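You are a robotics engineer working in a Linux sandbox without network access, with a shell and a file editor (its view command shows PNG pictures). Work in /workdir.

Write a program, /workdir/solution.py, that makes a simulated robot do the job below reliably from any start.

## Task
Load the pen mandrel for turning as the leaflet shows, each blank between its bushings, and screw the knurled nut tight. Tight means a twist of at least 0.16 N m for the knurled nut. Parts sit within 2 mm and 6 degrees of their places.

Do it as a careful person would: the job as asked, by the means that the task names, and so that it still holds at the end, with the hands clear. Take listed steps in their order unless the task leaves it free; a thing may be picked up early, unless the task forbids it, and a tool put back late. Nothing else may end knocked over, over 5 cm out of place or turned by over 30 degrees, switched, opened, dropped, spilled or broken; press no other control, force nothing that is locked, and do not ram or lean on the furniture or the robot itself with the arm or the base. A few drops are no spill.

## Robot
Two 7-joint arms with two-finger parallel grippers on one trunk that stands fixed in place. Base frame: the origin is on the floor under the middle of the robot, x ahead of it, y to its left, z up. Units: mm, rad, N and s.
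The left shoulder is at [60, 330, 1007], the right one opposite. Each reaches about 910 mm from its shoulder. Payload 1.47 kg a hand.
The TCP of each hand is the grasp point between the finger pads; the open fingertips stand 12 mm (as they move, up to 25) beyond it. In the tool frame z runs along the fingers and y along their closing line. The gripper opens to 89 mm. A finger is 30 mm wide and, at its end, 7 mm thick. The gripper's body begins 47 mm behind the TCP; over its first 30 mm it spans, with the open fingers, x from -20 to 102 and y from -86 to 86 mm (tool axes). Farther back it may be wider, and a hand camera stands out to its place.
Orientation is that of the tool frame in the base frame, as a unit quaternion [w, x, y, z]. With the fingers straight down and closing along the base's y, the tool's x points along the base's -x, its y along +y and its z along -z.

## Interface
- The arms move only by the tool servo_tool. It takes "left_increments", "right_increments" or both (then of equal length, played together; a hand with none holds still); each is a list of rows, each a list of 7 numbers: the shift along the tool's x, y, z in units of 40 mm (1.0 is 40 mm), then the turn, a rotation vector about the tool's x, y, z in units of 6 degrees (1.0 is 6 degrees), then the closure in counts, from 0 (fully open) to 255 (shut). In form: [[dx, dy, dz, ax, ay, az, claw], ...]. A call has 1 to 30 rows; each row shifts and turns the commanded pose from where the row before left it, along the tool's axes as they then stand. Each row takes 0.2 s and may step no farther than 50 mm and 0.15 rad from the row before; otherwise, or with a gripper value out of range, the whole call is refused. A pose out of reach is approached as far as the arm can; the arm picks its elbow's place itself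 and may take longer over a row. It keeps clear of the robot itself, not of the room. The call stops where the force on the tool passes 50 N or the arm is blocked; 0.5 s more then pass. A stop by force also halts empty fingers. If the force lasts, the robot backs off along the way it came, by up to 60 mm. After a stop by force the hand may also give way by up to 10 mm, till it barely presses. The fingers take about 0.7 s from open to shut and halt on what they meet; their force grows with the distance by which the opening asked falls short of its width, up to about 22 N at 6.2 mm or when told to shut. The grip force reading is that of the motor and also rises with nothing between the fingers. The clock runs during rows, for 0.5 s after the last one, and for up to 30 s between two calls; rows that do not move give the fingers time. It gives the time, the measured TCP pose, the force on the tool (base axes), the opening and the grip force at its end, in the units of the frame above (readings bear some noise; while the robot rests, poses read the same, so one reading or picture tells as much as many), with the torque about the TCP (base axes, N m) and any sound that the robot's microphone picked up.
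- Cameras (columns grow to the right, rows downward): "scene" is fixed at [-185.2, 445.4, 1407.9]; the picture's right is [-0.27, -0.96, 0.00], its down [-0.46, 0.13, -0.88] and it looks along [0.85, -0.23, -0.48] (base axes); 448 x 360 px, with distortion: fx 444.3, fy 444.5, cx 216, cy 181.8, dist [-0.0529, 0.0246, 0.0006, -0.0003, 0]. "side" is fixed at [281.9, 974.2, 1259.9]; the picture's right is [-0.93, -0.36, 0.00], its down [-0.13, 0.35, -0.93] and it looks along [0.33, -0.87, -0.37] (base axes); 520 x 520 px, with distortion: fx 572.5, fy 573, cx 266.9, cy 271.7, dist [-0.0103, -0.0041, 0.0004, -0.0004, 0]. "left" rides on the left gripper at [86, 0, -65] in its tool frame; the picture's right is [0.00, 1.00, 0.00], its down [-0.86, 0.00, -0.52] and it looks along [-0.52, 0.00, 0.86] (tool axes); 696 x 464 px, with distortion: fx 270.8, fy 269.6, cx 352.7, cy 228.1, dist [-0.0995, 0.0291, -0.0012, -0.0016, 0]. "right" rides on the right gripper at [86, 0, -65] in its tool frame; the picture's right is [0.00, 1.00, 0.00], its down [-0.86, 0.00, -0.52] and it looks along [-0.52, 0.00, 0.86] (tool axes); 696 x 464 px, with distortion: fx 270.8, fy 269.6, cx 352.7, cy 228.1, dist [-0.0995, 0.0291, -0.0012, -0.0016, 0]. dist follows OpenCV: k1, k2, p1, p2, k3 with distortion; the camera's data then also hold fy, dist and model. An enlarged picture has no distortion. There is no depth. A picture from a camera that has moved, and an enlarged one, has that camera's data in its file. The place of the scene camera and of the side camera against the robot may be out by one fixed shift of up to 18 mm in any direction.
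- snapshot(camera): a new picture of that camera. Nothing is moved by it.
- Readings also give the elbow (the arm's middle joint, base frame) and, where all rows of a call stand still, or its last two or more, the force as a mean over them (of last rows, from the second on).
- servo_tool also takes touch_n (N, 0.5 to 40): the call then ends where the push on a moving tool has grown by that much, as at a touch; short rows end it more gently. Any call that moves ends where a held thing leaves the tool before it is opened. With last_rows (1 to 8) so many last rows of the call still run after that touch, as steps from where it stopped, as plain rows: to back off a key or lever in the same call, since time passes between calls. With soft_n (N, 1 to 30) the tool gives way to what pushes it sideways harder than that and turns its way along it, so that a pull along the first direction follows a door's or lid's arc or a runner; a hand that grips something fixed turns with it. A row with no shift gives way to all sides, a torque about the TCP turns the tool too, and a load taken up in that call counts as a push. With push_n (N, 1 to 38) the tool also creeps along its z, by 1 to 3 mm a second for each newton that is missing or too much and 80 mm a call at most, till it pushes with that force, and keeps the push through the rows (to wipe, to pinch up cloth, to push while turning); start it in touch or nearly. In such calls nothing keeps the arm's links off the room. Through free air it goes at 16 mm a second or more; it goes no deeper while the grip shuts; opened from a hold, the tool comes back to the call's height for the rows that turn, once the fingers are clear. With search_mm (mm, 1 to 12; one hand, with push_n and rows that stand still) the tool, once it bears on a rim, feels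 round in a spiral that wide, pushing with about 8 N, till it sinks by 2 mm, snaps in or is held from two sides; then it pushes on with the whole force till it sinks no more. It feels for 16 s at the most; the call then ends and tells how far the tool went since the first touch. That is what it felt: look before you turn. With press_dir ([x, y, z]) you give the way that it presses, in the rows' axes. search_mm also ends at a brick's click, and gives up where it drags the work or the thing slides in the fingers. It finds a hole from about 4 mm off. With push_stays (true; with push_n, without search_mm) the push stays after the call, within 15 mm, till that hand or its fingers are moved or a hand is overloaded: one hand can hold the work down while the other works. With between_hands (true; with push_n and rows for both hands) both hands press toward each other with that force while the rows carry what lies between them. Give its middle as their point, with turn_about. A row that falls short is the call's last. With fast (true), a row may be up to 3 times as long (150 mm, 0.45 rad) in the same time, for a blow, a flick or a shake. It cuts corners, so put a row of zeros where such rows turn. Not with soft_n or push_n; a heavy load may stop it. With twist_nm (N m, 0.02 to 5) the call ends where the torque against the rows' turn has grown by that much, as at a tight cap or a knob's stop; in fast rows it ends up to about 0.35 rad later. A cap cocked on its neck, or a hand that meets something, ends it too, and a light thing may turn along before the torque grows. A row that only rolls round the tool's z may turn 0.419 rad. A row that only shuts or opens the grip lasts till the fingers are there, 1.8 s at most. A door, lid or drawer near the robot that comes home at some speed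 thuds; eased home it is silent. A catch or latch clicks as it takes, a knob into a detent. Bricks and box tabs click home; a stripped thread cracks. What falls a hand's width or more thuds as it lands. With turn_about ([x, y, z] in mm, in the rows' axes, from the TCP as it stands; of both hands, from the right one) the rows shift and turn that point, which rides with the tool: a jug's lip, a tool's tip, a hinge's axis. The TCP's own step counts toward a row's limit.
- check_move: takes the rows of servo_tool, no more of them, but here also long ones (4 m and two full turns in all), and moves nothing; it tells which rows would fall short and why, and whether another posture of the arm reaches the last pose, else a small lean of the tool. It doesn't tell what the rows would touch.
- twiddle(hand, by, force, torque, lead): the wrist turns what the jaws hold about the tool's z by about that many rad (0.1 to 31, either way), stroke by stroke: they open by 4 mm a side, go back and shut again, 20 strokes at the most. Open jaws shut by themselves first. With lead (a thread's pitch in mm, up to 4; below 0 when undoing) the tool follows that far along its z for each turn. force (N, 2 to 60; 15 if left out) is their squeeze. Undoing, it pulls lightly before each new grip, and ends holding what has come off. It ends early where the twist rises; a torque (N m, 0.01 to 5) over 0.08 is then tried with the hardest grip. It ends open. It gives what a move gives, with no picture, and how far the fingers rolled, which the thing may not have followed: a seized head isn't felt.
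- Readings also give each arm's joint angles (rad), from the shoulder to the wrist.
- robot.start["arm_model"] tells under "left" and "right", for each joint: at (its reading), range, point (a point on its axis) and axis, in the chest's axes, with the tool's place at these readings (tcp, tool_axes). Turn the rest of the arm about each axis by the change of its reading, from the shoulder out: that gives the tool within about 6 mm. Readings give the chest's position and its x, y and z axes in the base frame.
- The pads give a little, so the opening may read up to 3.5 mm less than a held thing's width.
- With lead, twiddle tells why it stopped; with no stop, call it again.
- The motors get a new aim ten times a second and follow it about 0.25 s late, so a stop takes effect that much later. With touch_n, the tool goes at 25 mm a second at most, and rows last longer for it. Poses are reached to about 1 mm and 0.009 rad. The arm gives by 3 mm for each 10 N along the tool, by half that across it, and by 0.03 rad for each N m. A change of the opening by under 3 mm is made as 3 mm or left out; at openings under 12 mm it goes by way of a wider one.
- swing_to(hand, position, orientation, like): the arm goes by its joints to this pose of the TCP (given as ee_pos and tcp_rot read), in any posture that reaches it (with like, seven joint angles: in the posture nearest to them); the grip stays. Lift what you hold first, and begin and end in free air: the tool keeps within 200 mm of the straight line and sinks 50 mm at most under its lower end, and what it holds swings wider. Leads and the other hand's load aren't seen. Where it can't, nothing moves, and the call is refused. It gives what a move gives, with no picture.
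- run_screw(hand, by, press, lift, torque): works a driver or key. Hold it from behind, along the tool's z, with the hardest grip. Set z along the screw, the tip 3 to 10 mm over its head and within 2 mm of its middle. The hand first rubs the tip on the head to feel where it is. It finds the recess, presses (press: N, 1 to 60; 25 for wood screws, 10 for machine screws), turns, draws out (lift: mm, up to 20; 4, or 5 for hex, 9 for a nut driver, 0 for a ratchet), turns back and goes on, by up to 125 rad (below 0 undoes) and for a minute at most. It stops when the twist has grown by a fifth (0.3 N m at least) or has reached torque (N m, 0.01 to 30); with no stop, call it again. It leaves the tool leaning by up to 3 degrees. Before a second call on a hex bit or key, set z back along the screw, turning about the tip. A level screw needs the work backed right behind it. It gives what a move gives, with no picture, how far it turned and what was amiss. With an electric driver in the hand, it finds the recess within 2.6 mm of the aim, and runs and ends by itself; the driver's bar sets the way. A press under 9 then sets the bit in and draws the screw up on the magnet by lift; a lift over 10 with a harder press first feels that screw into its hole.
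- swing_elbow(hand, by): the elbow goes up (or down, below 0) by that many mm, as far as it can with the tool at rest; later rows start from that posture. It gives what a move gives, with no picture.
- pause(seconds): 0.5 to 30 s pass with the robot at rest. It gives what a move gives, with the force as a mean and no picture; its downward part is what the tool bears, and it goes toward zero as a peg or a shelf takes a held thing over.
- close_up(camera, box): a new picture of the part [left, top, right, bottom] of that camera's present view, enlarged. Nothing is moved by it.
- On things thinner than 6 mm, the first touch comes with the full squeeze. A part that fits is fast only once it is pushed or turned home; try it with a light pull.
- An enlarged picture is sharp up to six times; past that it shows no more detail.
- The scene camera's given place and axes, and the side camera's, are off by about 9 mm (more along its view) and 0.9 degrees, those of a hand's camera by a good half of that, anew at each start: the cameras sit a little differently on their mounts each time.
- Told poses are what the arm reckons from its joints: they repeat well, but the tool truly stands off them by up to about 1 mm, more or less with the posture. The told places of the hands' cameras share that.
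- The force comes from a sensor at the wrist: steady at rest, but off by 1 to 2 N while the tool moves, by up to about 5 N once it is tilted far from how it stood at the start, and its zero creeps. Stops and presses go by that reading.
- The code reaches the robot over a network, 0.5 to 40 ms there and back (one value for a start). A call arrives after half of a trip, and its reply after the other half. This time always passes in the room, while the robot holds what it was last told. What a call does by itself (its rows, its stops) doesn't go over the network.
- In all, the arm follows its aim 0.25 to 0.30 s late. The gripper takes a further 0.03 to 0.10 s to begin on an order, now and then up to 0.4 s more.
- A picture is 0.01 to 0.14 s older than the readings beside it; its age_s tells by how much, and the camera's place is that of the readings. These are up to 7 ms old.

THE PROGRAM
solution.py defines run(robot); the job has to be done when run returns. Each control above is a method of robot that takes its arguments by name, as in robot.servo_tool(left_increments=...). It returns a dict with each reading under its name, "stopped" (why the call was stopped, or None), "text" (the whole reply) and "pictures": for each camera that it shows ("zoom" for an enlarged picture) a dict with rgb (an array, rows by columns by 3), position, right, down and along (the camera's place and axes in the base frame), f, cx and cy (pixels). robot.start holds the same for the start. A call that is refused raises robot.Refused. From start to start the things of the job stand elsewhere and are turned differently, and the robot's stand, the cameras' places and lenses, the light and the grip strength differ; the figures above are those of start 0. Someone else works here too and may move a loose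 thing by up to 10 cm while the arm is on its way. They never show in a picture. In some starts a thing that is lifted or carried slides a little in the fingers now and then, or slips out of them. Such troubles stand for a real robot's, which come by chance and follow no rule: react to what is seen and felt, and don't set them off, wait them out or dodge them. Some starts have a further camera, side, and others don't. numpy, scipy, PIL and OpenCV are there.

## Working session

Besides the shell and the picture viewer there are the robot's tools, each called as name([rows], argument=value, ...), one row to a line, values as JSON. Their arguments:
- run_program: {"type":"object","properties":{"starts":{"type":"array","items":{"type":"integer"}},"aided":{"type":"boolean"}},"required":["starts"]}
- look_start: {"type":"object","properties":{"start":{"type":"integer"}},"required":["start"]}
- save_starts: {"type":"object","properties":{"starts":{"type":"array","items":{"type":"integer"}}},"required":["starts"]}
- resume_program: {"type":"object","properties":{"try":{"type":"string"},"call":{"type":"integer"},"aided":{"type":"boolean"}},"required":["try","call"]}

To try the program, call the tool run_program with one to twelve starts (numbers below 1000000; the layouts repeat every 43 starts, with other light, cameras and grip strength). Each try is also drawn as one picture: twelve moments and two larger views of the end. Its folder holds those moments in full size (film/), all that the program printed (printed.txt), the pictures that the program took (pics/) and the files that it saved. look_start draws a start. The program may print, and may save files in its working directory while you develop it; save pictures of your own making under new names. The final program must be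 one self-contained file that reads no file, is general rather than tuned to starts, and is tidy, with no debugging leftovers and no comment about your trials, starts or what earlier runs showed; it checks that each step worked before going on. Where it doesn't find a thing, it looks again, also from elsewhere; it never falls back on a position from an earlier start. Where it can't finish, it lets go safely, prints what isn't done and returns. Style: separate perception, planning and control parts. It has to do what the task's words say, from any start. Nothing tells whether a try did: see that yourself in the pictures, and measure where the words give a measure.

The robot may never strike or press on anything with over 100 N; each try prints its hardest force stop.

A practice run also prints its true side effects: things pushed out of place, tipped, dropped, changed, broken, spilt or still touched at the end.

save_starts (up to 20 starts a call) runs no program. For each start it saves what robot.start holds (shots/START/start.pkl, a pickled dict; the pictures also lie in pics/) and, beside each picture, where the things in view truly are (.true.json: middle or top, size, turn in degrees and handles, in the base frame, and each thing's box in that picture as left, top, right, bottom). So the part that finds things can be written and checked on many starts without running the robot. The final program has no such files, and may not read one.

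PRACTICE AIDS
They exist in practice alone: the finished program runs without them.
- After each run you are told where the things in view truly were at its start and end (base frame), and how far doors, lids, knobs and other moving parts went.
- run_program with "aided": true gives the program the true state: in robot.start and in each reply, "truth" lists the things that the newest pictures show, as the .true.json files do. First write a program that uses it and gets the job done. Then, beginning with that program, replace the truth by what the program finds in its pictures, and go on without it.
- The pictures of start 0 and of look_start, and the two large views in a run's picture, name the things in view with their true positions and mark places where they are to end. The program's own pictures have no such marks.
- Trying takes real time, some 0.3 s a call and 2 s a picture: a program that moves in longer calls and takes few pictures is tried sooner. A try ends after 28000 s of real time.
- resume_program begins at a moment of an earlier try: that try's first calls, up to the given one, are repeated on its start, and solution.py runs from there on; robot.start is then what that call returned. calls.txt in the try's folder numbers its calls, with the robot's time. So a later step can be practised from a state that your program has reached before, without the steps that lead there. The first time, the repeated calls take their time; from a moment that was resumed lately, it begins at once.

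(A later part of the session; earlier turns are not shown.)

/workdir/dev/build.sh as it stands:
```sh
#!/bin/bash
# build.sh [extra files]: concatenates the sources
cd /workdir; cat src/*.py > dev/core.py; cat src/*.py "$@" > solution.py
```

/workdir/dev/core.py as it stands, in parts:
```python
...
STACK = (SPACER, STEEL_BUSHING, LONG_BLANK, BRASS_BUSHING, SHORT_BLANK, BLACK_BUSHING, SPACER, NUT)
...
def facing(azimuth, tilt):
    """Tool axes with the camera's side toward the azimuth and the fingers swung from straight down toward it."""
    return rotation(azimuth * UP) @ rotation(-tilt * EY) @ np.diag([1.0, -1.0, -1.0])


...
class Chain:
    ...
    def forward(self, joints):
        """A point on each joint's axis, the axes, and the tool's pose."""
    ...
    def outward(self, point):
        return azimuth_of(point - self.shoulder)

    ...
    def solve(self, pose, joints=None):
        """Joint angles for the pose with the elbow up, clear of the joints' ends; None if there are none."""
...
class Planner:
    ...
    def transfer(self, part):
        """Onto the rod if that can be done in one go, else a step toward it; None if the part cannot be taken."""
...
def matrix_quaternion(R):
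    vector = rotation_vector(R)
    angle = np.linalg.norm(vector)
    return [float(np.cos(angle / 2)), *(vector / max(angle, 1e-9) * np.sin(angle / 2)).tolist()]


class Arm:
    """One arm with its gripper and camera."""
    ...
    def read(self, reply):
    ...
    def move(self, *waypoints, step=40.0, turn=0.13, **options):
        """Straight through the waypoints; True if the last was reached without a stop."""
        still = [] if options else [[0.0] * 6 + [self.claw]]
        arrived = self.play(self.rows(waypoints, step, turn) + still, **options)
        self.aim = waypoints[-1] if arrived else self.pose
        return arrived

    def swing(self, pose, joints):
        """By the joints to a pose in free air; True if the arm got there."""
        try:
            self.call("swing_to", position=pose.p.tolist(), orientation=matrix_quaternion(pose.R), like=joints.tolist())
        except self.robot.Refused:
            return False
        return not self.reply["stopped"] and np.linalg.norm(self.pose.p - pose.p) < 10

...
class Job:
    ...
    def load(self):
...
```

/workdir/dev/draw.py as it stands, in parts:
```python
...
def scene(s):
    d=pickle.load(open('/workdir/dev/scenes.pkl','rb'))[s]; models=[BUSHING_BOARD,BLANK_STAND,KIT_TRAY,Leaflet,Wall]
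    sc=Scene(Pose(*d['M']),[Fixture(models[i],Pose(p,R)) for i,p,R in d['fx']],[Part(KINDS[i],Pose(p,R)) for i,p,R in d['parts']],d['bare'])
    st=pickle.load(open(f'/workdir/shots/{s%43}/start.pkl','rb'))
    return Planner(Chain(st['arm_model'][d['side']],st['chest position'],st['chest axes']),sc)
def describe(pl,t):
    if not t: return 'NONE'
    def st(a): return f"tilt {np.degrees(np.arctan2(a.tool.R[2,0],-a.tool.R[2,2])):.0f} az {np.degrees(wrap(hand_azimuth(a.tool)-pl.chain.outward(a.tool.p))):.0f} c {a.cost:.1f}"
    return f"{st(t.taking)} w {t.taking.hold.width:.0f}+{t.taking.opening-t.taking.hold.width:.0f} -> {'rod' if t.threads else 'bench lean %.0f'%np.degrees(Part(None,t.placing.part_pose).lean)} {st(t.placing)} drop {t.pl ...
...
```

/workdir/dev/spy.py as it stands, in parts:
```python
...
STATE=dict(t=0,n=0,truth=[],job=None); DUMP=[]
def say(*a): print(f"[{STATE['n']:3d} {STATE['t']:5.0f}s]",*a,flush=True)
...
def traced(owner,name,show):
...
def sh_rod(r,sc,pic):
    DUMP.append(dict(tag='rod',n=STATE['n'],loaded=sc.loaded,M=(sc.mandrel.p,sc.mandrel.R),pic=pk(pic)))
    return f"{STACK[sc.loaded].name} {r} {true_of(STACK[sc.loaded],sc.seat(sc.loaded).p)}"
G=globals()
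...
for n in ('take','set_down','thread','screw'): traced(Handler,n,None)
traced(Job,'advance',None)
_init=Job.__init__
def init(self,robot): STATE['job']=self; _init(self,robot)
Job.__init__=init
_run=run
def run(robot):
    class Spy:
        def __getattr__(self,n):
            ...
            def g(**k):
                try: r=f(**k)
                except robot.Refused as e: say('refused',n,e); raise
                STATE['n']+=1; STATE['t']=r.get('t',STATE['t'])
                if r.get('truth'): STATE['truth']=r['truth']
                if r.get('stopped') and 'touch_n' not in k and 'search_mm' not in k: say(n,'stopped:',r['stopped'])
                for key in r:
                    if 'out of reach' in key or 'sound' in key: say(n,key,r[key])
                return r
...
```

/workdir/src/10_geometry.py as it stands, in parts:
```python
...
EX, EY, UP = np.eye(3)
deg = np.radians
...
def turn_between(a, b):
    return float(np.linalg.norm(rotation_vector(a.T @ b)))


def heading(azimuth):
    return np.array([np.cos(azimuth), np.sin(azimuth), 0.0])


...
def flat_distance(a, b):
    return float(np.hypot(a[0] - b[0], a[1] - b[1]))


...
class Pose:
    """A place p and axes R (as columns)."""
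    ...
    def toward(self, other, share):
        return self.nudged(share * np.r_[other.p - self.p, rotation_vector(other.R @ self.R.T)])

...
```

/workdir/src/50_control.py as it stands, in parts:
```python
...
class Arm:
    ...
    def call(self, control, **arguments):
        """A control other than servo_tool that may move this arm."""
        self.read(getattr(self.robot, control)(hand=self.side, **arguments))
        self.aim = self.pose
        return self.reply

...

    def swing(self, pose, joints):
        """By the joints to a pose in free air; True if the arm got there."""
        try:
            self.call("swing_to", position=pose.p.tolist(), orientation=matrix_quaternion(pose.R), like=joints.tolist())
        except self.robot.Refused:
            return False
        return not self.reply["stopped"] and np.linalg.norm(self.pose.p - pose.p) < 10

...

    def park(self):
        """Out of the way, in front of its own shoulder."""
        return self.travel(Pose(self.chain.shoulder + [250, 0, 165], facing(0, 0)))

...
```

```bash
cd /workdir && cat > dev/e12.py <<'EOF'
import pickle
np.set_printoptions(suppress=True,precision=2,linewidth=170)
def run(robot):
    st=pickle.load(open('/workdir/shots/3/start.pkl','rb'))
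    for k in ('arm_model','pictures'): 
        if not robot.start.get(k): robot.start[k]=st[k]
    arm=Arm(robot,'left'); arm.claw=255
    home,q0=arm.pose,arm.joints; print(home.p,q0)
    for tilt in (62,56,50,70):
      for z in (1033,1080):
        for like in (1,0):
            T=Pose([655,309,z],facing(0,deg(tilt))); q=arm.chain.solve(T)
            try:
                r=robot.swing_to(hand='left',position=T.p.tolist(),orientation=matrix_quaternion(T.R),**(dict(like=q.tolist()) if like else {}))
                print(tilt,z,like,'ok',q,np.array(r['left_joint angles']))
                if not arm.swing(home,q0): print('no way back')
            except robot.Refused as e: print(tilt,z,like,q,e)
EOF
dev/build.sh dev/e12.py
```

```text
(no output)
```

resume_program(try="021_start3", call=46)

```text
start 3: the program ran to its end; ended at 105 s after 23 calls; force stops 0; side effects: pen spacer0 is still touched; picture: runs/022_start3/film.png
truly, at the start (base frame, mm): spacer middle [610.0, 273.0, 737.0], turned -10.0 degrees; steel bushing middle [476.0, 409.0, 754.0], turned -46.0 degrees; long pen blank middle [717.0, 183.0, 741.0], turned 101.0 degrees; brass bushing middle [511.0, 373.0, 758.0], turned -46.0 degrees; short pen blank middle [835.0, 130.0, 769.0], turned -24.0 degrees; black bushing middle [546.0, 337.0, 754.0], turned -46.0 degrees; spacer middle [435.0, 343.0, 737.0], turned 11.0 degrees; knurled nut middle [583.0, 373.0, 752.0], turned -46.0 degrees
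truly, at the end (base frame, mm): spacer middle [607.0, 273.0, 1014.0], turned -10.0 degrees; steel bushing middle [476.0, 409.0, 754.0], turned -46.0 degrees; long pen blank middle [717.0, 183.0, 741.0], turned 101.0 degrees; brass bushing middle [511.0, 373.0, 758.0], turned -46.0 degrees; short pen blank middle [835.0, 130.0, 769.0], turned -24.0 degrees; black bushing middle [546.0, 337.0, 754.0], turned -46.0 degrees; spacer middle [435.0, 343.0, 737.0], turned 11.0 degrees; knurled nut middle [583.0, 373.0, 752.0], turned -46.0 degrees; bushing board middle [530.0, 391.0, 743.0], turned -46.0 degrees; blank stand middle [807.0, 142.0, 743.0], turned -24.0 degrees; mandrel leaflet middle [883.0, 411.0, 863.0], turned -36.0 degrees
[ 598.2  262.7 1033.2] [ 0.41 -0.    0.02  2.15 -1.31  1.03  1.99]
62 1033 1 [ 0.1   0.04 -0.    2.41  0.22 -0.4  -0.16] it found no way there; nothing moved
62 1033 0 [ 0.1   0.04 -0.    2.41  0.22 -0.4  -0.16] it found no way there; nothing moved
62 1080 1 [ 0.14 -0.04  0.03  2.32  0.58 -0.26 -0.49] it found no way there; nothing moved
62 1080 0 ok [ 0.14 -0.04  0.03  2.32  0.58 -0.26 -0.49] [ 1.67 -1.11 -1.27  2.21 -2.    0.88  1.2 ]
56 1033 1 [ 0.24  0.03 -0.04  2.29  0.85 -0.21 -0.73] it found no way there; nothing moved
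56 1033 0 ok [ 0.24  0.03 -0.04  2.29  0.85 -0.21 -0.73] [ 0.2   0.05 -0.34  2.1  -1.69 -0.13  1.62]
56 1080 1 [-0.05 -0.07  0.03  2.29 -0.4  -0.05  0.39] it found no way there; nothing moved
56 1080 0 ok [-0.05 -0.07  0.03  2.29 -0.4  -0.05  0.39] [ 1.32 -0.23 -1.33  2.17 -1.22  0.12  1.03]
50 1033 1 [-0.01 -0.01  0.    2.29 -0.3  -0.01  0.3 ] it found no way there; nothing moved
50 1033 0 ok [-0.01 -0.01  0.    2.29 -0.3  -0.01  0.3 ] [ 1.75 -1.16 -1.31  2.16 -1.81  1.    1.05]
50 1080 1 [ 0.02 -0.08  0.01  2.23 -0.15  0.12  0.16] it found no way there; nothing moved
50 1080 0 ok [ 0.02 -0.08  0.01  2.23 -0.15  0.12  0.16] [ 1.3  -0.23 -1.27  2.17 -0.87  0.24  0.71]
70 1033 1 [ 0.08  0.12 -0.    2.45  0.12 -0.65 -0.07] it found no way there; nothing moved
70 1033 0 ok [ 0.08  0.12 -0.    2.45  0.12 -0.65 -0.07] [-1.12  0.03  1.15  2.1  -2.96  0.2   2.94]
70 1080 1 [ 0.09  0.01  0.    2.41  0.17 -0.51 -0.12] it found no way there; nothing moved
70 1080 0 ok [ 0.09  0.01  0.    2.41  0.17 -0.51 -0.12] [ 1.63 -1.08 -1.32  2.26 -2.24  0.78  1.4 ]
```

```bash
cd /workdir && cat > dev/e12.py <<'EOF'
import pickle
np.set_printoptions(suppress=True,precision=2,linewidth=170)
def run(robot):
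    st=pickle.load(open('/workdir/shots/3/start.pkl','rb'))
    for k in ('arm_model','pictures'): 
        if not robot.start.get(k): robot.start[k]=st[k]
    arm=Arm(robot,'left'); arm.claw=255
    for x in (600,655,720):
      for tilt in (20,35,45,62,80):
            T=Pose([x,309,1033],facing(0,deg(tilt))); q=arm.chain.solve(T)
            if q is None: continue
            try:
                r=robot.swing_to(hand='left',position=T.p.tolist(),orientation=matrix_quaternion(T.R),like=q.tolist()); arm.read(r); arm.aim=arm.pose
                print(x,tilt,'ok',q,np.array(r['left_joint angles']))
            except robot.Refused as e: 
                print(x,tilt,q,'refused; servo',arm.move(T),arm.joints,np.linalg.norm(arm.pose.p-T.p).round(1))
EOF
dev/build.sh dev/e12.py
```

```text
(no output)
```

resume_program(try="021_start3", call=46)

```text
start 3: the program ran to its end; ended at 97 s after 16 calls; force stops 0; side effects: pen spacer0 is still touched; picture: runs/023_start3/film.png
truly, at the start (base frame, mm): spacer middle [610.0, 273.0, 737.0], turned -10.0 degrees; steel bushing middle [476.0, 409.0, 754.0], turned -46.0 degrees; long pen blank middle [717.0, 183.0, 741.0], turned 101.0 degrees; brass bushing middle [511.0, 373.0, 758.0], turned -46.0 degrees; short pen blank middle [835.0, 130.0, 769.0], turned -24.0 degrees; black bushing middle [546.0, 337.0, 754.0], turned -46.0 degrees; spacer middle [435.0, 343.0, 737.0], turned 11.0 degrees; knurled nut middle [583.0, 373.0, 752.0], turned -46.0 degrees
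truly, at the end (base frame, mm): spacer middle [739.0, 311.0, 1020.0], turned -56.0 degrees; steel bushing middle [476.0, 409.0, 754.0], turned -46.0 degrees; long pen blank middle [717.0, 183.0, 741.0], turned 101.0 degrees; brass bushing middle [511.0, 373.0, 758.0], turned -46.0 degrees; short pen blank middle [835.0, 130.0, 769.0], turned -24.0 degrees; black bushing middle [546.0, 337.0, 754.0], turned -46.0 degrees; spacer middle [435.0, 343.0, 737.0], turned 11.0 degrees; knurled nut middle [583.0, 373.0, 752.0], turned -46.0 degrees; mandrel leaflet middle [883.0, 411.0, 863.0], turned -36.0 degrees; blank stand middle [807.0, 142.0, 743.0], turned -24.0 degrees; bushing board middle [530.0, 391.0, 743.0], turned -46.0 degrees
600 20 ok [ 0.04 -0.05 -0.    2.02 -0.02  0.82  0.05] [ 0.12 -0.05 -0.07  2.03 -0.02  0.81  0.06]
600 35 ok [ 0.04 -0.16  0.    2.28 -0.06  0.41  0.09] [ 0.11 -0.16 -0.06  2.29 -0.09  0.41  0.11]
600 45 ok [ 0.01 -0.19  0.01  2.43 -0.14  0.12  0.16] [ 0.05 -0.19 -0.03  2.42 -0.19  0.13  0.2 ]
600 62 ok [ 0.1  -0.12  0.01  2.6   0.25 -0.42 -0.17] [ 0.11 -0.12  0.    2.6   0.23 -0.43 -0.15]
600 80 ok [ 0.08  0.12  0.    2.65  0.1  -1.02 -0.04] [ 1.28  0.39 -1.34  2.65 -0.12 -1.03  0.43]
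655 20 ok [ 0.04  0.14 -0.    1.8  -0.02  0.85  0.05] [ 0.06  0.14 -0.02  1.8  -0.02  0.85  0.05]
655 35 ok [ 0.04  0.02 -0.    2.09 -0.05  0.43  0.08] [ 0.07  0.02 -0.03  2.08 -0.05  0.43  0.07]
655 45 ok [ 0.03 -0.01 -0.    2.24 -0.14  0.13  0.15] [ 0.06 -0.02 -0.03  2.24 -0.14  0.13  0.16]
655 62 ok [ 0.1   0.04 -0.    2.41  0.22 -0.4  -0.16] [ 0.16  0.04 -0.06  2.41  0.22 -0.4  -0.16]
655 80 ok [ 0.07  0.25  0.    2.45  0.08 -0.96 -0.04] [-0.89  0.5   1.14  2.43  0.29 -1.02 -0.58]
720 20 [ 0.04  0.37 -0.    1.49 -0.01  0.93  0.04] refused; servo True [ 0.58  0.45 -0.69  1.48  0.35  0.97 -0.16] 0.8
720 35 ok [ 0.04  0.23 -0.    1.82 -0.04  0.48  0.07] [ 0.04  0.23 -0.01  1.82 -0.03  0.49  0.06]
720 45 ok [ 0.04  0.19 -0.01  1.99 -0.1   0.18  0.12] [ 0.06  0.19 -0.03  1.99 -0.09  0.18  0.11]
720 62 ok [ 0.1   0.23 -0.02  2.16  0.2  -0.34 -0.15] [ 0.11  0.23 -0.03  2.16  0.22 -0.34 -0.16]
720 80 ok [ 0.06  0.4  -0.    2.2   0.08 -0.86 -0.04] [ 0.4   0.43 -0.41  2.21 -0.01 -0.86  0.17]
```

```bash
cd /workdir && cat > /tmp/t.py <<'EOF'
import sys; sys.path.insert(0,'/workdir/dev')
from draw import *
pl=scene(89); sc=pl.scene; ch=pl.chain
for i,k in enumerate(STACK):
    sc.loaded=i
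    part=min([p for p in sc.parts if p.kind is k],key=lambda p:flat_distance(p.pose.p,sc.mandrel.p))
    t=pl.transfer(part); print(k.name,describe(pl,t))
    for s in (t.taking,t.placing):
        print('   ',s.joints,ch.solve(s.way[0]),ch.solve(s.tool))
    def sink(a,b): 
        z=np.array([ch.forward(a+(b-a)*u)[2].p[2] for u in np.linspace(0,1,21)]); return (min(z[0],z[-1])-z.min()).round()
    via=Pose(ch.shoulder + 480 * heading(0) + 130 * UP, facing(0, deg(15)))
    print('   sink',sink(t.taking.joints,t.placing.joints),sink(ch.solve(via),t.placing.joints))
    sc.parts.remove(part)
EOF
python /tmp/t.py
```

```text
spacer tilt 62 az 52 c 0.6 w 15+16 -> rod tilt 62 az -13 c 0.1 drop 0
    [ 0.44  0.   -0.    2.14 -1.3   1.03  1.99] [ 0.44  0.   -0.    2.14 -1.3   1.03  1.99] [ 0.47  0.62 -0.05  2.1  -1.67  0.96  2.68]
    [-0.27  0.12  0.01  2.24 -1.12 -0.51  0.8 ] [ 0.08 -0.01  0.    2.15  1.97  0.18 -2.06] [-0.16  0.8   0.01  2.27 -0.42 -1.01  0.03]
   sink 54.0 0.0
steel bushing tilt 62 az -103 c 2.0 w 14+16 -> rod tilt 62 az 2 c 0.0 drop 0
    [-0.68  0.24  0.01  1.8   0.8   1.86 -2.32] [-0.68  0.24  0.01  1.8   0.8   1.86 -2.32] [-0.66  0.7   0.04  1.89  0.79  1.43 -2.69]
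    [ 0.1   0.03 -0.    2.42  0.23 -0.4  -0.16] [ 0.1   0.03 -0.    2.42  0.23 -0.4  -0.16] [ 0.06  0.74 -0.    2.33  0.06 -1.01 -0.  ]
   sink 115.0 0.0
long blank tilt -20 az 161 c 1.7 w 22+16 -> rod tilt 70 az -44 c 0.5 drop 0
    [0.17 0.4  0.01 1.36 0.14 1.06 2.72] [0.17 0.4  0.01 1.36 0.14 1.06 2.72] [0.17 0.75 0.04 1.71 0.25 0.37 2.56]
    [-0.26  0.06  0.01  2.09  1.53  0.95 -2.04] [-0.26  0.06  0.01  2.09  1.53  0.95 -2.04] [-0.31  0.53  0.04  2.09  1.84  1.   -2.62]
   sink 13.0 0.0
brass bushing tilt 62 az -67 c 0.8 w 17+16 -> rod tilt 62 az -13 c 0.1 drop 0
    [-0.59 -0.12 -0.01  2.26  1.12  1.37 -2.11] [-0.59 -0.12 -0.01  2.26  1.12  1.37 -2.11] [-0.59  0.48  0.04  2.28  1.34  1.12 -2.72]
    [ 0.08 -0.01  0.    2.15  1.97  0.18 -2.06] [ 0.08 -0.01  0.    2.15  1.97  0.18 -2.06] [ 0.02  0.29 -0.03  2.19  2.58  0.47 -2.75]
   sink 0.0 0.0
short blank tilt 45 az -10 c 0.1 w 22+16 -> rod tilt 45 az -43 c 0.5 drop 0
    [ 0.21  0.64  0.02  1.22  0.26  0.51 -0.38] [ 0.21  0.64  0.03  1.22  0.26  0.51 -0.37] [ 0.12  1.04  0.22  1.34  0.38 -0.   -0.65]
    [-0.15  0.08  0.01  1.91  0.87  0.83 -1.43] [-0.15  0.08  0.01  1.91  0.87  0.83 -1.43] [-0.14  0.29  0.03  2.04  1.2   0.62 -1.85]
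   sink 3.0 0.0
black bushing tilt 45 az -1 c 0.1 w 16+16 -> rod tilt 45 az -13 c 0.1 drop 0
    [-0.   -0.42 -0.01  2.62  0.04  0.15 -0.05] [-0.01 -0.42 -0.01  2.62  0.04  0.15 -0.05] [-0.03  0.47  0.    2.69 -0.03 -0.8  -0.  ]
    [ 0.04 -0.   -0.    2.17  0.66  0.25 -0.8 ] [ 0.04 -0.    0.    2.17  0.66  0.25 -0.8 ] [ 0.08  0.18  0.03  2.16  1.33  0.1  -1.44]
   sink 0.0 0.0
spacer tilt 45 az 59 c 0.7 w 15+16 -> rod tilt 45 az -13 c 0.1 drop 0
    [ 0.36 -0.52  0.04  2.5  -0.84  1.19  1.78] [ 0.36 -0.52  0.04  2.5  -0.84  1.19  1.78] [ 0.31  0.2  -0.02  2.62 -1.47  0.76  2.68]
    [ 0.05 -0.   -0.    2.17  0.66  0.25 -0.8 ] [ 0.04 -0.    0.    2.17  0.66  0.25 -0.8 ] [ 0.07  0.15  0.03  2.17  1.21  0.11 -1.32]
   sink 39.0 0.0
knurled nut tilt -0 az -5 c 0.3 w 26+16 -> rod tilt -0 az -13 c 0.1 drop 0
    [-0.08  0.16  0.    1.65  0.    1.33 -0.08] [-0.08  0.16 -0.    1.65  0.    1.33 -0.08] [-0.08  0.47  0.    2.02  0.    0.66 -0.08]
    [ 0.03  0.47 -0.    1.22 -0.    1.45 -0.23] [ 0.03  0.47 -0.    1.22 -0.    1.45 -0.23] [ 0.03  0.47 -0.    1.43  0.    1.25 -0.23]
   sink 0.0 0.0
```

```bash
cd /workdir && cat > dev/e12.py <<'EOF'
import pickle
np.set_printoptions(suppress=True,precision=2,linewidth=170)
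def run(robot):
    st=pickle.load(open('/workdir/shots/3/start.pkl','rb'))
    for k in ('arm_model','pictures'): 
        if not robot.start.get(k): robot.start[k]=st[k]
    arm=Arm(robot,'left'); arm.claw=255; ch=arm.chain
    def stats(a,b):
        P=[ch.forward(a+(b-a)*u)[2] for u in np.linspace(0,1,21)]; z=np.array([p.p[2] for p in P])
        return f"sink {min(z[0],z[-1])-z.min():.0f} dev {max(np.linalg.norm(p.p-P[0].toward(P[-1],u).p) for p,u in zip(P,np.linspace(0,1,21))):.0f} turn {np.degrees(turn_between(P[0].R,P[-1].R)):.0f}"
    def go(T,tag):
        q=ch.solve(T); s=stats(arm.joints,q); t0=arm.reply['t']; ok=arm.swing(T,q); print(tag,ok,s,q,arm.joints if ok else '',round(arm.reply['t']-t0,1)); return ok
    via=Pose(ch.shoulder + 480 * heading(0) + 130 * UP, facing(0, deg(15)))
    for x,z,tilt in ((655,1033,62),(655,1080,62),(655,1033,45),(655,1033,35),(655,1137,62),(540,1137,62),(540,1137,80),(655,1033,80)):
        go(via,'  via')
        go(Pose([x,309,z],facing(0,deg(tilt))),(x,z,tilt))
EOF
dev/build.sh dev/e12.py
```

```text
(no output)
```

resume_program(try="021_start3", call=46)

```text
start 3: the program ran to its end; ended at 98 s after 16 calls; force stops 0; side effects: pen spacer0 is still touched; picture: runs/024_start3/film.png
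truly, at the start (base frame, mm): spacer middle [610.0, 273.0, 737.0], turned -10.0 degrees; steel bushing middle [476.0, 409.0, 754.0], turned -46.0 degrees; long pen blank middle [717.0, 183.0, 741.0], turned 101.0 degrees; brass bushing middle [511.0, 373.0, 758.0], turned -46.0 degrees; short pen blank middle [835.0, 130.0, 769.0], turned -24.0 degrees; black bushing middle [546.0, 337.0, 754.0], turned -46.0 degrees; spacer middle [435.0, 343.0, 737.0], turned 11.0 degrees; knurled nut middle [583.0, 373.0, 752.0], turned -46.0 degrees
truly, at the end (base frame, mm): spacer middle [674.0, 311.0, 1019.0], turned -56.0 degrees; steel bushing middle [476.0, 409.0, 754.0], turned -46.0 degrees; long pen blank middle [717.0, 183.0, 741.0], turned 101.0 degrees; brass bushing middle [511.0, 373.0, 758.0], turned -46.0 degrees; short pen blank middle [835.0, 130.0, 769.0], turned -24.0 degrees; black bushing middle [546.0, 337.0, 754.0], turned -46.0 degrees; spacer middle [435.0, 343.0, 737.0], turned 11.0 degrees; knurled nut middle [583.0, 373.0, 752.0], turned -46.0 degrees; mandrel leaflet middle [883.0, 411.0, 863.0], turned -36.0 degrees; bushing board middle [530.0, 391.0, 743.0], turned -46.0 degrees; blank stand middle [807.0, 142.0, 743.0], turned -24.0 degrees
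  via True sink 0 dev 46 turn 64 [-0.   -0.19 -0.    1.84  0.    1.23 -0.  ] [ 0.01 -0.19 -0.01  1.84  0.    1.24 -0.  ] 3.0
(655, 1033, 62) False sink 0 dev 53 turn 47 [ 0.1   0.04 -0.    2.41  0.22 -0.4  -0.16]  0.0
  via True sink 0 dev 0 turn 0 [-0.   -0.19 -0.    1.84  0.    1.23 -0.  ] [ 0.01 -0.19 -0.01  1.84 -0.    1.23  0.  ] 0.9
(655, 1080, 62) False sink 0 dev 65 turn 47 [ 0.14 -0.04  0.03  2.32  0.58 -0.26 -0.49]  0.0
  via True sink 0 dev 0 turn 0 [-0.   -0.19 -0.    1.84  0.    1.23 -0.  ] [ 0.01 -0.19 -0.01  1.84 -0.    1.23  0.  ] 0.8
(655, 1033, 45) True sink 0 dev 24 turn 30 [ 0.03 -0.01 -0.    2.24 -0.14  0.13  0.15] [ 0.   -0.01  0.02  2.24 -0.15  0.13  0.17] 2.1
  via True sink 0 dev 25 turn 30 [-0.   -0.19 -0.    1.84  0.    1.23 -0.  ] [ 0.01 -0.19 -0.01  1.84 -0.    1.23  0.  ] 2.0
(655, 1033, 35) True sink 0 dev 13 turn 20 [ 0.04  0.02 -0.    2.09 -0.05  0.43  0.08] [ 0.02  0.02  0.02  2.09 -0.06  0.43  0.09] 1.7
  via True sink 0 dev 13 turn 20 [-0.   -0.19 -0.    1.84  0.    1.23 -0.  ] [ 0.01 -0.2  -0.    1.84 -0.    1.23  0.  ] 1.7
(655, 1137, 62) True sink 9 dev 43 turn 47 [-0.08 -0.14  0.05  2.26 -0.39 -0.07  0.38] [-0.14 -0.14  0.13  2.26 -0.34 -0.06  0.34] 2.2
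  via True sink 9 dev 40 turn 47 [-0.   -0.19 -0.    1.84  0.    1.23 -0.  ] [ 0.01 -0.19 -0.01  1.84  0.    1.23  0.  ] 2.2
(540, 1137, 62) True sink 7 dev 29 turn 47 [-0.03 -0.56  0.04  2.63 -0.17 -0.01  0.19] [-0.04 -0.56  0.07  2.63 -0.12 -0.01  0.16] 2.2
  via True sink 7 dev 27 turn 47 [-0.   -0.19 -0.    1.84  0.    1.23 -0.  ] [ 0.01 -0.2  -0.01  1.84 -0.    1.23  0.  ] 2.2
(540, 1137, 80) True sink 19 dev 68 turn 65 [ 0.12 -0.41  0.03  2.78  0.23 -0.63 -0.15] [-0.34 -0.45  0.32  2.78 -0.13 -0.62  0.23] 2.9
  via True sink 14 dev 61 turn 65 [-0.   -0.19 -0.    1.84  0.    1.23 -0.  ] [-0.03 -0.2   0.03  1.84  0.    1.23 -0.  ] 2.9
(655, 1033, 80) True sink 0 dev 87 turn 65 [ 0.07  0.25  0.    2.45  0.08 -0.96 -0.04] [-0.89  0.5   1.13  2.43  0.28 -1.02 -0.58] 3.3
```

```bash
cd /workdir && python - <<'EOF'
p='/workdir/src/50_control.py'; s=open(p).read()
a=s.index('    def swing(self'); b=s.index('    def park(self')
s=s[:a]+'''    def swing(self, pose, joints, splits=0):
        """By the joints to a pose in free air, if need be half the way at a time; True if the arm got there."""
        try:
            self.call("swing_to", position=pose.p.tolist(), orientation=matrix_quaternion(pose.R), like=joints.tolist())
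            return not self.reply["stopped"] and np.linalg.norm(self.pose.p - pose.p) < 10
        except self.robot.Refused:
            if np.linalg.norm(self.pose.p - pose.p) < 80 and np.abs(self.joints - joints).max() < 0.7:
                return self.move(pose)
        halfway = (self.joints + joints) / 2
        via = Pose((self.pose.p + pose.p) / 2, self.chain.forward(halfway)[2].R)
        halfway = self.chain.solve(via, halfway) if splits else None
        return halfway is not None and self.swing(via, halfway, splits - 1) and self.swing(pose, joints, splits - 1)

    def travel(self, pose, joints=None):
        """To a pose high in free air with the elbow up, if need be by way of a relaxed posture; True if the arm got there."""
        joints = self.chain.solve(pose) if joints is None else joints
        if joints is None:
            return False
        arrived = self.swing(pose, joints, 3)
        for anchor in ((self.pose.p + pose.p) / 2, pose.p, self.chain.shoulder + EX):
            way = self.chain.outward(anchor)
            via = Pose(self.chain.shoulder + 480 * heading(way) + 130 * UP, facing(way, deg(15)))
            relaxed = None if arrived else self.chain.solve(via)
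            if relaxed is not None:
                arrived = self.swing(via, relaxed, 2) and self.swing(pose, joints, 3)
        sag = self.chain.forward(joints)[0][3, 2] - self.chain.forward(self.joints)[0][3, 2]
        if arrived and sag > 15:
            self.call("swing_elbow", by=float(sag))
        return arrived

'''+s[b:]
open(p,'w').write(s)
p='/workdir/dev/spy.py'; s=open(p).read()
s=s.replace("say('refused',n,e); raise","(say('refused',n,e) if n!='swing_to' else STATE.update(ref=STATE.get('ref',0)+1)); raise")
s=s.replace("traced(Job,'advance',None)","""traced(Job,'advance',None)
def sh_travel(r,arm,pose,joints=None):
    n=STATE.pop('ref',0); q=arm.chain.solve(pose) if joints is None else joints
    if n or not r or np.abs(arm.joints-q).max()>.5: return f"{r} refusals {n} wanted {q} got {arm.joints}"
traced(Arm,'travel',sh_travel)""")
s=s.replace('''f"{STACK[sc.loaded].name} {r} ''','''f"{STACK[sc.loaded].name} {np.array(r)} ''')
s=s.replace("if r.get('truth')","if n=='swing_elbow': say(n,k)\n                if r.get('truth')")
open(p,'w').write(s)
EOF
dev/build.sh dev/spy.py
```

```text
(no output)
```

run_program(starts=[3], aided=true)

```text
start 3: the program ran to its end; ended at 793 s after 393 calls; force stops 0; side effects: none; picture: runs/025_start3/film.png
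truly, at the start (base frame, mm): spacer middle [610.0, 273.0, 737.0], turned -10.0 degrees; steel bushing middle [476.0, 409.0, 754.0], turned -46.0 degrees; long pen blank middle [717.0, 183.0, 741.0], turned 101.0 degrees; brass bushing middle [511.0, 373.0, 758.0], turned -46.0 degrees; short pen blank middle [835.0, 130.0, 769.0], turned -24.0 degrees; black bushing middle [546.0, 337.0, 754.0], turned -46.0 degrees; spacer middle [435.0, 343.0, 737.0], turned 11.0 degrees; knurled nut middle [583.0, 373.0, 752.0], turned -46.0 degrees
truly, at the end (base frame, mm): spacer middle [663.0, 309.0, 771.0], turned -25.0 degrees; steel bushing middle [663.0, 310.0, 787.0], turned -67.0 degrees; long pen blank middle [663.0, 310.0, 819.0], turned -45.0 degrees; brass bushing middle [663.0, 310.0, 854.0], turned -63.0 degrees; short pen blank middle [663.0, 310.0, 884.0], turned -46.0 degrees; black bushing middle [663.0, 310.0, 910.0], turned -56.0 degrees; spacer middle [663.0, 310.0, 927.0], turned -5.0 degrees; knurled nut middle [663.0, 310.0, 942.0], turned -15.0 degrees
 [0.001, 1.0, -0.001, 0.002]
right_ft_force: [-0.1, 0.4, 0.0]
right_mean force: [-0.12, 0.28, 0.01]
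right_torque: [-0.06, -0.04, 0.01]
right_opening: 88.8
right_finger_force: 0.0
right_joint angles: [-0.007, -0.682, 0.005, 2.032, 0.002, 1.789, -0.002]
right_elbow: [-83.9, -329.0, 1267.1]
chest position: [0.1, -0.0, 1006.9]
chest axes: [[1.0, 0.0, 0.0], [0.0, 1.0, 0.0], [0.0, 0.0, 1.0]]
fingers rolled: 15.708
strokes: 6 3.990796677417734
[382   771s] twiddle stopped: the twist at the wrist rose to the torque asked for
t: 771.1
left_ee_pos: [661.9, 309.5, 967.5]
left_tcp_rot: [0.001, 0.866, -0.5, 0.011]
left_ft_force: [0.1, 0.4, 1.0]
left_mean force: [0.03, 0.49, 1.01]
left_torque: [-0.07, 0.0, 0.01]
left_opening: 38.4
left_finger_force: 0.1
left_joint angles: [-0.089, 0.445, 0.152, 1.457, -0.056, 1.225, -0.981]
left_elbow: [233.1, 336.9, 1248.9]
right_ee_pos: [310.1, -330.0, 1171.7]
right_tcp_rot: [0.001, 1.0, -0.001, 0.002]
right_ft_force: [-0.5, 0.3, -0.1]
right_mean force: [-0.38, 0.31, -0.06]
right_torque: [-0.05, -0.09, 0.0]
right_opening: 88.8
right_finger_force: 0.0
right_joint angles: [-0.007, -0.682, 0.005, 2.032, 0.002, 1.789, -0.002]
right_elbow: [-83.9, -329.0, 1267.1]
chest position: [0.1, -0.0, 1006.9]
chest axes: [[1.0, 0.0, 0.0], [0.0, 1.0, 0.0], [0.0, 0.0, 1.0]]
fingers rolled: 1.885
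strokes: 3
stopped: the twist at the wrist rose to the torque asked for 3.5341346085112946
[383   782s] twiddle stopped: the twist at the wrist rose to the torque asked for
t: 782.5
left_ee_pos: [662.0, 309.9, 967.4]
left_tcp_rot: [0.002, 0.858, -0.513, 0.011]
left_ft_force: [-0.1, 0.4, 0.8]
left_mean force: [-0.08, 0.47, 0.81]
left_torque: [-0.07, -0.01, 0.0]
left_opening: 38.4
left_finger_force: 0.1
left_joint angles: [-0.093, 0.445, 0.157, 1.457, -0.058, 1.227, -1.009]
left_elbow: [232.8, 338.0, 1249.0]
right_ee_pos: [310.1, -330.0, 1171.7]
right_tcp_rot: [0.001, 1.0, -0.001, 0.002]
right_ft_force: [-0.3, 0.2, 0.1]
right_mean force: [-0.4, 0.29, -0.02]
right_torque: [-0.03, -0.07, 0.01]
right_opening: 88.8
right_finger_force: 0.1
right_joint angles: [-0.007, -0.682, 0.005, 2.032, 0.002, 1.789, -0.002]
right_elbow: [-83.9, -329.0, 1267.1]
chest position: [0.1, -0.0, 1006.9]
chest axes: [[1.0, 0.0, 0.0], [0.0, 1.0, 0.0], [0.0, 0.0, 1.0]]
fingers rolled: 0.017
strokes: 2
stopped: the twist at the wrist rose to the torque asked for 3.4333718232226147
[387   789s] on_rod knurled nut [1.9  0.64] err [-0.36 -1.21 -3.21] true tilt 0
[389   793s] END loaded 8 cpu 60
```

```bash
cd /workdir && cat runs/025_start3/printed.txt | cut -c1-420
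```

```text
[ 17    29s] calibrate [662.64 308.79 745.29] yaw 135.0 mount [ 1.74 -0.88 -0.13] [ 0.18 -0.37 -0.21] views 6 anchors 1
[ 33    38s] find_all long blank [716. 183. 738.] 90deg 0.61; knurled nut [582. 373. 750.] 0deg 0.53; brass bushing [510. 373. 755.] 0deg 0.47; short blank [834. 129. 766.] 0deg 0.63; spacer [609. 272. 735.] 0deg 0.68; spacer [434. 343. 735.] 0deg 0.61; black bushing [545. 336. 752.] 0deg 0.63; steel bushing [475. 409. 752.] 0deg 0.52
[ 33    38s] transfer spacer: tilt 62 az 52 c 0.6 way 1 w 15+16 -> rod tilt 62 az -13 c 0.1 way 1 drop 0
[ 37    56s] resting 0.64 shift [ 0.45 -0.5   0.49] turn 0.0 lean 0 err [-0.98 -1.02 -1.96] true tilt 0
[ 48    73s] travel True refusals 1 wanted [-0.27  0.12  0.01  2.25 -1.11 -0.51  0.79] got [-0.26  0.12 -0.    2.24 -1.12 -0.51  0.8 ]
[ 50    74s] between_fingers 0.40 shift [ 0.06 -0.16 -0.25] turn [ 0.13 -0.24 -0.  ] err [-0.01 -1.87 -2.32] true tilt 0
[ 50    74s] find_tip [ 0.26 -0.75  0.  ] 0.93
[ 52    77s] between_fingers 0.41 shift [ 0.01 -0.13  0.52] turn [ 0.  -0.3 -0. ] err [ 0.39 -1.65 -1.66] true tilt 0
[ 52    77s] find_tip [ 1.03 -0.49  0.  ] 0.93
[ 56    93s] feel_down depth 76.1 over seat 101.3 lateral [-0.55 -0.21] F [-0.95  0.15  0.88]
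[ 58    97s] touch_down True over seat 0.5
[ 62   106s] on_rod spacer [1.9 0.8] err [-0.36 -0.21 -2.71] true tilt 0
[ 62   106s] transfer steel bushing: tilt 62 az -103 c 1.9 way 1 w 14+16 -> rod tilt 62 az 2 c 0.0 way 1 drop 0
[ 66   116s] resting 0.54 shift [ 0.68 -0.97  0.54] turn 0.0 lean 0 err [-0.07 -1.23 -1.79] true tilt 0
[ 66   116s] resting 0.25 shift [ 0.57 -1.47 -0.13] turn 0.0 lean 180 err [-0.17 -1.73 -2.46] true tilt 0
[ 77   134s] travel True refusals 2 wanted [ 0.1   0.03 -0.    2.43  0.22 -0.4  -0.16] got [ 0.02  0.03  0.08  2.43  0.24 -0.4  -0.17]
[ 79   135s] between_fingers 0.41 shift [0.15 0.2  0.37] turn [-0.06 -0.16 -0.  ] err [-0.67 -1.29 -2.28] true tilt 0
[ 79   135s] find_tip [ 0.25 -0.38  0.  ] 0.93
[ 81   140s] between_fingers 0.41 shift [-0.18 -0.15 -0.96] turn [0.07 0.46 0.  ] err [ 0.12 -1.62 -3.11] true tilt 0
[ 81   140s] find_tip [ 0.75 -0.31  0.  ] 0.94
[ 87   159s] feel_down depth 75.8 over seat 87.6 lateral [-0.62 -0.11] F [ 0.18 -0.09  0.17]
[ 92   168s] on_rod steel bushing [1.9  0.77] err [-0.36 -1.21 -2.21] true tilt 0
[ 99   181s] identify long blank 0.47 [715.72 181.91 739.03] lean 90 err [-1.28 -1.09 -1.97] true tilt 90
[ 99   181s] transfer long blank: tilt -20 az 161 c 1.7 way 1 w 22+16 -> rod tilt 70 az -44 c 0.5 way 1 drop 0
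[103   191s] resting 0.51 shift [ 0.72 -0.72 -1.11] turn 0.1 lean 90 err [-0.56 -1.81 -3.08] true tilt 90
[114   213s] travel True refusals 1 wanted [-0.26  0.05  0.01  2.09  1.53  0.95 -2.04] got [-0.27  0.05  0.02  2.09  1.54  0.94 -2.04]
[116   214s] between_fingers 0.35 shift [-1.33  0.11 -1.42] turn [-0.08 -0.25  0.22] err [-0.85 -2.31 -3.51] true tilt 0
[116   214s] find_tip [ 2.03 -3.43  0.  ] 0.32
[119   229s] feel_down depth 76.4 over seat 75.0 lateral [-0.14  0.41] F [-0.1   0.42  0.55]
[121   233s] touch_down True over seat -0.5
[125   242s] on_rod long blank [3.7 0.8] err [-1.36 -1.21 -2.71] true tilt 1
[125   242s] transfer brass bushing: tilt 62 az -67 c 0.8 way 1 w 17+16 -> rod tilt 62 az -13 c 0.1 way 1 drop 0
[129   252s] resting 0.52 shift [ 0.41 -1.1  -0.09] turn 0.0 lean 0 err [-0.52 -1.52 -2.64] true tilt 0
[139   267s] between_fingers 0.43 shift [-0.18 -0.68 -1.02] turn [-0.21  0.33  0.  ] err [ 0.07 -1.62 -3.68] true tilt 0
[139   267s] find_tip [ 0.63 -0.58  0.  ] 0.93
[141   270s] between_fingers 0.42 shift [0.25 0.21 0.34] turn [ 0.09 -0.02  0.  ] err [-0.54 -1.49 -3.81] true tilt 1
[141   270s] find_tip [ 0.36 -0.77  0.  ] 0.93
[147   288s] feel_down depth 75.8 over seat 24.6 lateral [0.01 0.3 ] F [0.09 0.15 0.37]
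[149   292s] touch_down True over seat -0.4
[153   300s] on_rod brass bushing [1.9  0.67] err [-0.36 -1.21 -2.71] true tilt 0
[153   300s] transfer short blank: tilt 45 az -10 c 0.1 way 1 w 22+16 -> rod tilt 45 az -43 c 0.5 way 1 drop 0
[157   307s] resting 0.51 shift [-0.05 -0.84  0.42] turn 0.2 lean 0 err [-1.33 -1.75 -2.42] true tilt 0
[169   324s] between_fingers 0.36 shift [ 0.09  0.2  -0.8 ] turn [-0.05 -1.   -0.11] err [-0.04 -1.8  -3.16] true tilt 1
[169   324s] find_tip [ 0.4 -0.4  0. ] 0.93
[175   343s] feel_down depth 76.7 over seat 4.7 lateral [-0.54 -0.18] F [-0.16  0.62  0.69]
[176   345s] touch_down False over seat -0.4
[180   353s] on_rod short blank [0.7  0.76] err [-0.36 -1.21 -2.71] true tilt 0
[180   353s] transfer black bushing: tilt 45 az -1 c 0.1 way 1 w 16+16 -> rod tilt 45 az -13 c 0.1 way 1 drop 0
[184   360s] resting 0.65 shift [ 0.   -0.62 -0.71] turn 0.0 lean 0 err [-1.15 -1.2  -2.3 ] true tilt 0
[184   360s] resting 0.50 shift [-0.46 -0.4   0.34] turn 0.0 lean 180 err [-1.62 -0.97 -1.25] true tilt 0
[196   376s] between_fingers 0.55 shift [-0.19  0.59 -1.45] turn [-0.03 -0.34  0.  ] err [-0.03 -0.99 -5.02] true tilt 0
[196   376s] find_tip [ 0.34 -0.51  0.  ] 0.93
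[202   394s] feel_down depth 42.6 over seat -2.2 lateral [ 0.47 -0.46] F [-1.59  0.28  4.64]
[206   400s] on_rod black bushing [0.4  0.83] err [-0.36 -1.21 -2.21] true tilt 0
[206   400s] transfer spacer: tilt 45 az 59 c 0.6 way 1 w 15+16 -> rod tilt 45 az -13 c 0.1 way 1 drop 0
[210   406s] resting 0.65 shift [ 0.68 -0.35  0.64] turn 0.0 lean 0 err [-0.35 -0.75 -1.62] true tilt 0
[222   424s] between_fingers 0.40 shift [-0.1   0.51  0.19] turn [-0.02  0.11  0.  ] err [ 0.2  -1.17 -2.61] true tilt 0
[222   424s] find_tip [ 0.59 -0.38  0.  ] 0.93
[224   427s] between_fingers 0.41 shift [-0.04 -0.15 -0.07] turn [-0.    0.08 -0.  ] err [-0.58 -0.81 -2.19] true tilt 0
[224   427s] find_tip [ 0.62 -0.04  0.  ] 0.92
[227   442s] feel_down depth 21.0 over seat 0.4 lateral [-0.38  0.42] F [-0.22 -0.21  5.3 ]
[231   446s] on_rod spacer [1.3  0.77] err [-0.36 -1.21 -2.71] true tilt 0
[231   446s] transfer knurled nut: tilt 0 az -5 c 0.3 way 1 w 26+16 -> rod tilt 0 az -13 c 0.1 way 1 drop 0
[235   453s] resting 0.27 shift [ 0.28 -0.88  0.54] turn 0.0 lean 0 err [-0.61 -1.21 -1.78] true tilt 0
[235   453s] resting 0.13 shift [-0.09 -0.76  0.02] turn 0.0 lean 180 err [-0.99 -1.1  -2.3 ] true tilt 0
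[244   464s] between_fingers 0.20 shift [-3.2   0.27 -5.41] turn [  0.   -10.89  -0.03] err [-3.36 -0.37 -7.38] true tilt 0
[244   464s] find_tip [-0.27  0.16 -0.  ] 0.68
[245   466s] TROUBLE in screw : the knurled nut has slid too far in the fingers
[248   469s] between_fingers 0.23 shift [-1.17 -0.11 -0.53] turn [0.02 1.9  0.01] err [-5.51  2.2  -7.57] true tilt 11
[250   473s] touch_down True over seat -207.5
[273   487s] find_all knurled nut [613. 169. 735.] 0deg 0.53
[273   487s] transfer knurled nut: tilt 0 az 1 c 0.3 way 1 w 26+16 -> rod tilt -0 az 2 c 0.0 way 1 drop 0
[277   502s] resting 0.31 shift [-0.2  -0.28  0.11] turn 0.0 lean 0 err [-0.65 -0.9  -2.26] true tilt 0
[277   502s] resting 0.12 shift [-0.33 -0.2  -0.09] turn 0.0 lean 180 err [-0.78 -0.82 -2.45] true tilt 0
[289   517s] between_fingers 0.23 shift [-0.16 -0.97  0.05] turn [ 0.   -7.07 -0.01] err [-0.36 -1.18 -3.11] true tilt 1
[289   517s] find_tip [-0.25 -0.35  0.  ] 0.56
[290   518s] TROUBLE in screw : the knurled nut has slid too far in the fingers
[293   523s] between_fingers 0.27 shift [-2.3   0.31 -1.52] turn [0.05 9.03 0.01] err [-2.79 -2.86 -3.55] true tilt 7
[295   528s] touch_down True over seat -205.2
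[318   540s] find_all knurled nut [589. 559. 735.] 0deg 0.53
[318   540s] transfer knurled nut: tilt -0 az 7 c 0.4 way 1 w 26+16 -> rod tilt 0 az -13 c 0.1 way 1 drop 0
[322   555s] resting 0.30 shift [ 0.29 -0.9  -0.29] turn 0.0 lean 0 err [-0.77 -1.37 -1.88] true tilt 0
[322   555s] resting 0.11 shift [ 0.3  -0.87 -0.27] turn 0.0 lean 180 err [-0.76 -1.33 -1.86] true tilt 0
[334   570s] between_fingers 0.23 shift [-2.54  0.26 -2.03] turn [ 0.05  1.91 -0.01] err [-3.12 -0.27 -4.81] true tilt 0
[334   570s] find_tip [-0.47  0.21  0.  ] 0.68
[335   572s] TROUBLE in screw : the knurled nut has slid too far in the fingers
[338   575s] between_fingers 0.24 shift [ 0.5  -0.43  0.54] turn [-0.02  0.51 -0.  ] err [-3.15 -0.15 -3.83] true tilt 2
[340   579s] touch_down True over seat -204.9
[358   591s] find_all knurled nut [610. 172. 735.] 0deg 0.50
[358   591s] transfer knurled nut: tilt 0 az 1 c 0.3 way 1 w 26+16 -> rod tilt -0 az 2 c 0.0 way 1 drop 0
[362   604s] resting 0.31 shift [ 0.07 -1.19 -0.34] turn 0.0 lean 0 err [-1.14 -1.09 -2.02] true tilt 0
[362   604s] resting 0.12 shift [ 0.07 -1.18 -0.36] turn 0.0 lean 180 err [-1.14 -1.09 -2.03] true tilt 0
[373   618s] between_fingers 0.23 shift [-1.71 -0.14 -1.24] turn [-0.03  0.94  0.  ] err [-1.51 -0.77 -3.26] true tilt 0
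[373   618s] find_tip [-0.25 -0.36 -0.  ] 0.61
[379   626s] touch_down True over seat 6.4
depth 0.9648579496005141
t: 688.0
left_ee_pos: [661.9, 308.7, 970.5]
left_tcp_rot: [0.013, -0.084, 0.996, -0.004]
left_ft_force: [0.0, 0.3, 0.9]
left_mean force: [-0.07, 0.32, 0.86]
left_torque: [-0.06, -0.01, 0.0]
left_opening: 38.4
left_finger_force: 0.1
left_joint angles: [-0.305, 0.468, 0.442, 1.457, -0.202, 1.236, -2.817]
left_elbow: [233.0, 360.9, 1247.0]
right_ee_pos: [310.1, -330.0, 1171.7]
right_tcp_rot: [0.001, 1.0, -0.001, 0.002]
right_ft_force: [0.1, 0.3, -0.1]
right_mean force: [-0.04, 0.22, -0.06]
right_torque: [-0.04, -0.01, -0.01]
right_opening: 88.8
right_finger_force: 0.1
right_joint angles: [-0.007, -0.682, 0.005, 2.032, 0.002, 1.789, -0.002]
right_elbow: [-83.9, -329.0, 1267.1]
chest position: [0.1, -0.0, 1006.9]
chest axes: [[1.0, 0.0, 0.0], [0.0, 1.0, 0.0], [0.0, 0.0, 1.0]]
fingers rolled: 18.675
strokes: 7 6.603324498608572
t: 747.6
left_ee_pos: [661.8, 309.0, 967.9]
left_tcp_rot: [0.01, -0.089, 0.996, -0.011]
left_ft_force: [0.0, 0.2, 0.7]
left_mean force: [-0.02, 0.31, 0.79]
left_torque: [-0.03, 0.01, 0.01]
left_opening: 38.4
left_finger_force: 0.1
left_joint angles: [-0.312, 0.473, 0.443, 1.459, -0.19, 1.232, -2.817]
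left_elbow: [234.0, 362.1, 1245.7]
right_ee_pos: [310.1, -330.0, 1171.7]
right_tcp_rot: [0.001, 1.0, -0.001, 0.002]
right_ft_force: [-0.1, 0.4, 0.0]
right_mean force: [-0.12, 0.28, 0.01]
right_torque: [-0.06, -0.04, 0.01]
right_opening: 88.8
right_finger_force: 0.0
right_joint angles: [-0.007, -0.682, 0.005, 2.032, 0.002, 1.789, -0.002]
right_elbow: [-83.9, -329.0, 1267.1]
chest position: [0.1, -0.0, 1006.9]
chest axes: [[1.0, 0.0, 0.0], [0.0, 1.0, 0.0], [0.0, 0.0, 1.0]]
fingers rolled: 15.708
strokes: 6 3.990796677417734
[382   771s] twiddle stopped: the twist at the wrist rose to the torque asked for
t: 771.1
left_ee_pos: [661.9, 309.5, 967.5]
left_tcp_rot: [0.001, 0.866, -0.5, 0.011]
left_ft_force: [0.1, 0.4, 1.0]
left_mean force: [0.03, 0.49, 1.01]
left_torque: [-0.07, 0.0, 0.01]
left_opening: 38.4
left_finger_force: 0.1
left_joint angles: [-0.089, 0.445, 0.152, 1.457, -0.056, 1.225, -0.981]
left_elbow: [233.1, 336.9, 1248.9]
right_ee_pos: [310.1, -330.0, 1171.7]
right_tcp_rot: [0.001, 1.0, -0.001, 0.002]
right_ft_force: [-0.5, 0.3, -0.1]
right_mean force: [-0.38, 0.31, -0.06]
right_torque: [-0.05, -0.09, 0.0]
right_opening: 88.8
right_finger_force: 0.0
right_joint angles: [-0.007, -0.682, 0.005, 2.032, 0.002, 1.789, -0.002]
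right_elbow: [-83.9, -329.0, 1267.1]
chest position: [0.1, -0.0, 1006.9]
chest axes: [[1.0, 0.0, 0.0], [0.0, 1.0, 0.0], [0.0, 0.0, 1.0]]
fingers rolled: 1.885
strokes: 3
stopped: the twist at the wrist rose to the torque asked for 3.5341346085112946
[383   782s] twiddle stopped: the twist at the wrist rose to the torque asked for
t: 782.5
left_ee_pos: [662.0, 309.9, 967.4]
left_tcp_rot: [0.002, 0.858, -0.513, 0.011]
left_ft_force: [-0.1, 0.4, 0.8]
left_mean force: [-0.08, 0.47, 0.81]
left_torque: [-0.07, -0.01, 0.0]
left_opening: 38.4
left_finger_force: 0.1
left_joint angles: [-0.093, 0.445, 0.157, 1.457, -0.058, 1.227, -1.009]
left_elbow: [232.8, 338.0, 1249.0]
right_ee_pos: [310.1, -330.0, 1171.7]
right_tcp_rot: [0.001, 1.0, -0.001, 0.002]
right_ft_force: [-0.3, 0.2, 0.1]
right_mean force: [-0.4, 0.29, -0.02]
right_torque: [-0.03, -0.07, 0.01]
right_opening: 88.8
right_finger_force: 0.1
right_joint angles: [-0.007, -0.682, 0.005, 2.032, 0.002, 1.789, -0.002]
right_elbow: [-83.9, -329.0, 1267.1]
chest position: [0.1, -0.0, 1006.9]
chest axes: [[1.0, 0.0, 0.0], [0.0, 1.0, 0.0], [0.0, 0.0, 1.0]]
fingers rolled: 0.017
strokes: 2
stopped: the twist at the wrist rose to the torque asked for 3.4333718232226147
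[387   789s] on_rod knurled nut [1.9  0.64] err [-0.36 -1.21 -3.21] true tilt 0
[389   793s] END loaded 8 cpu 60
```

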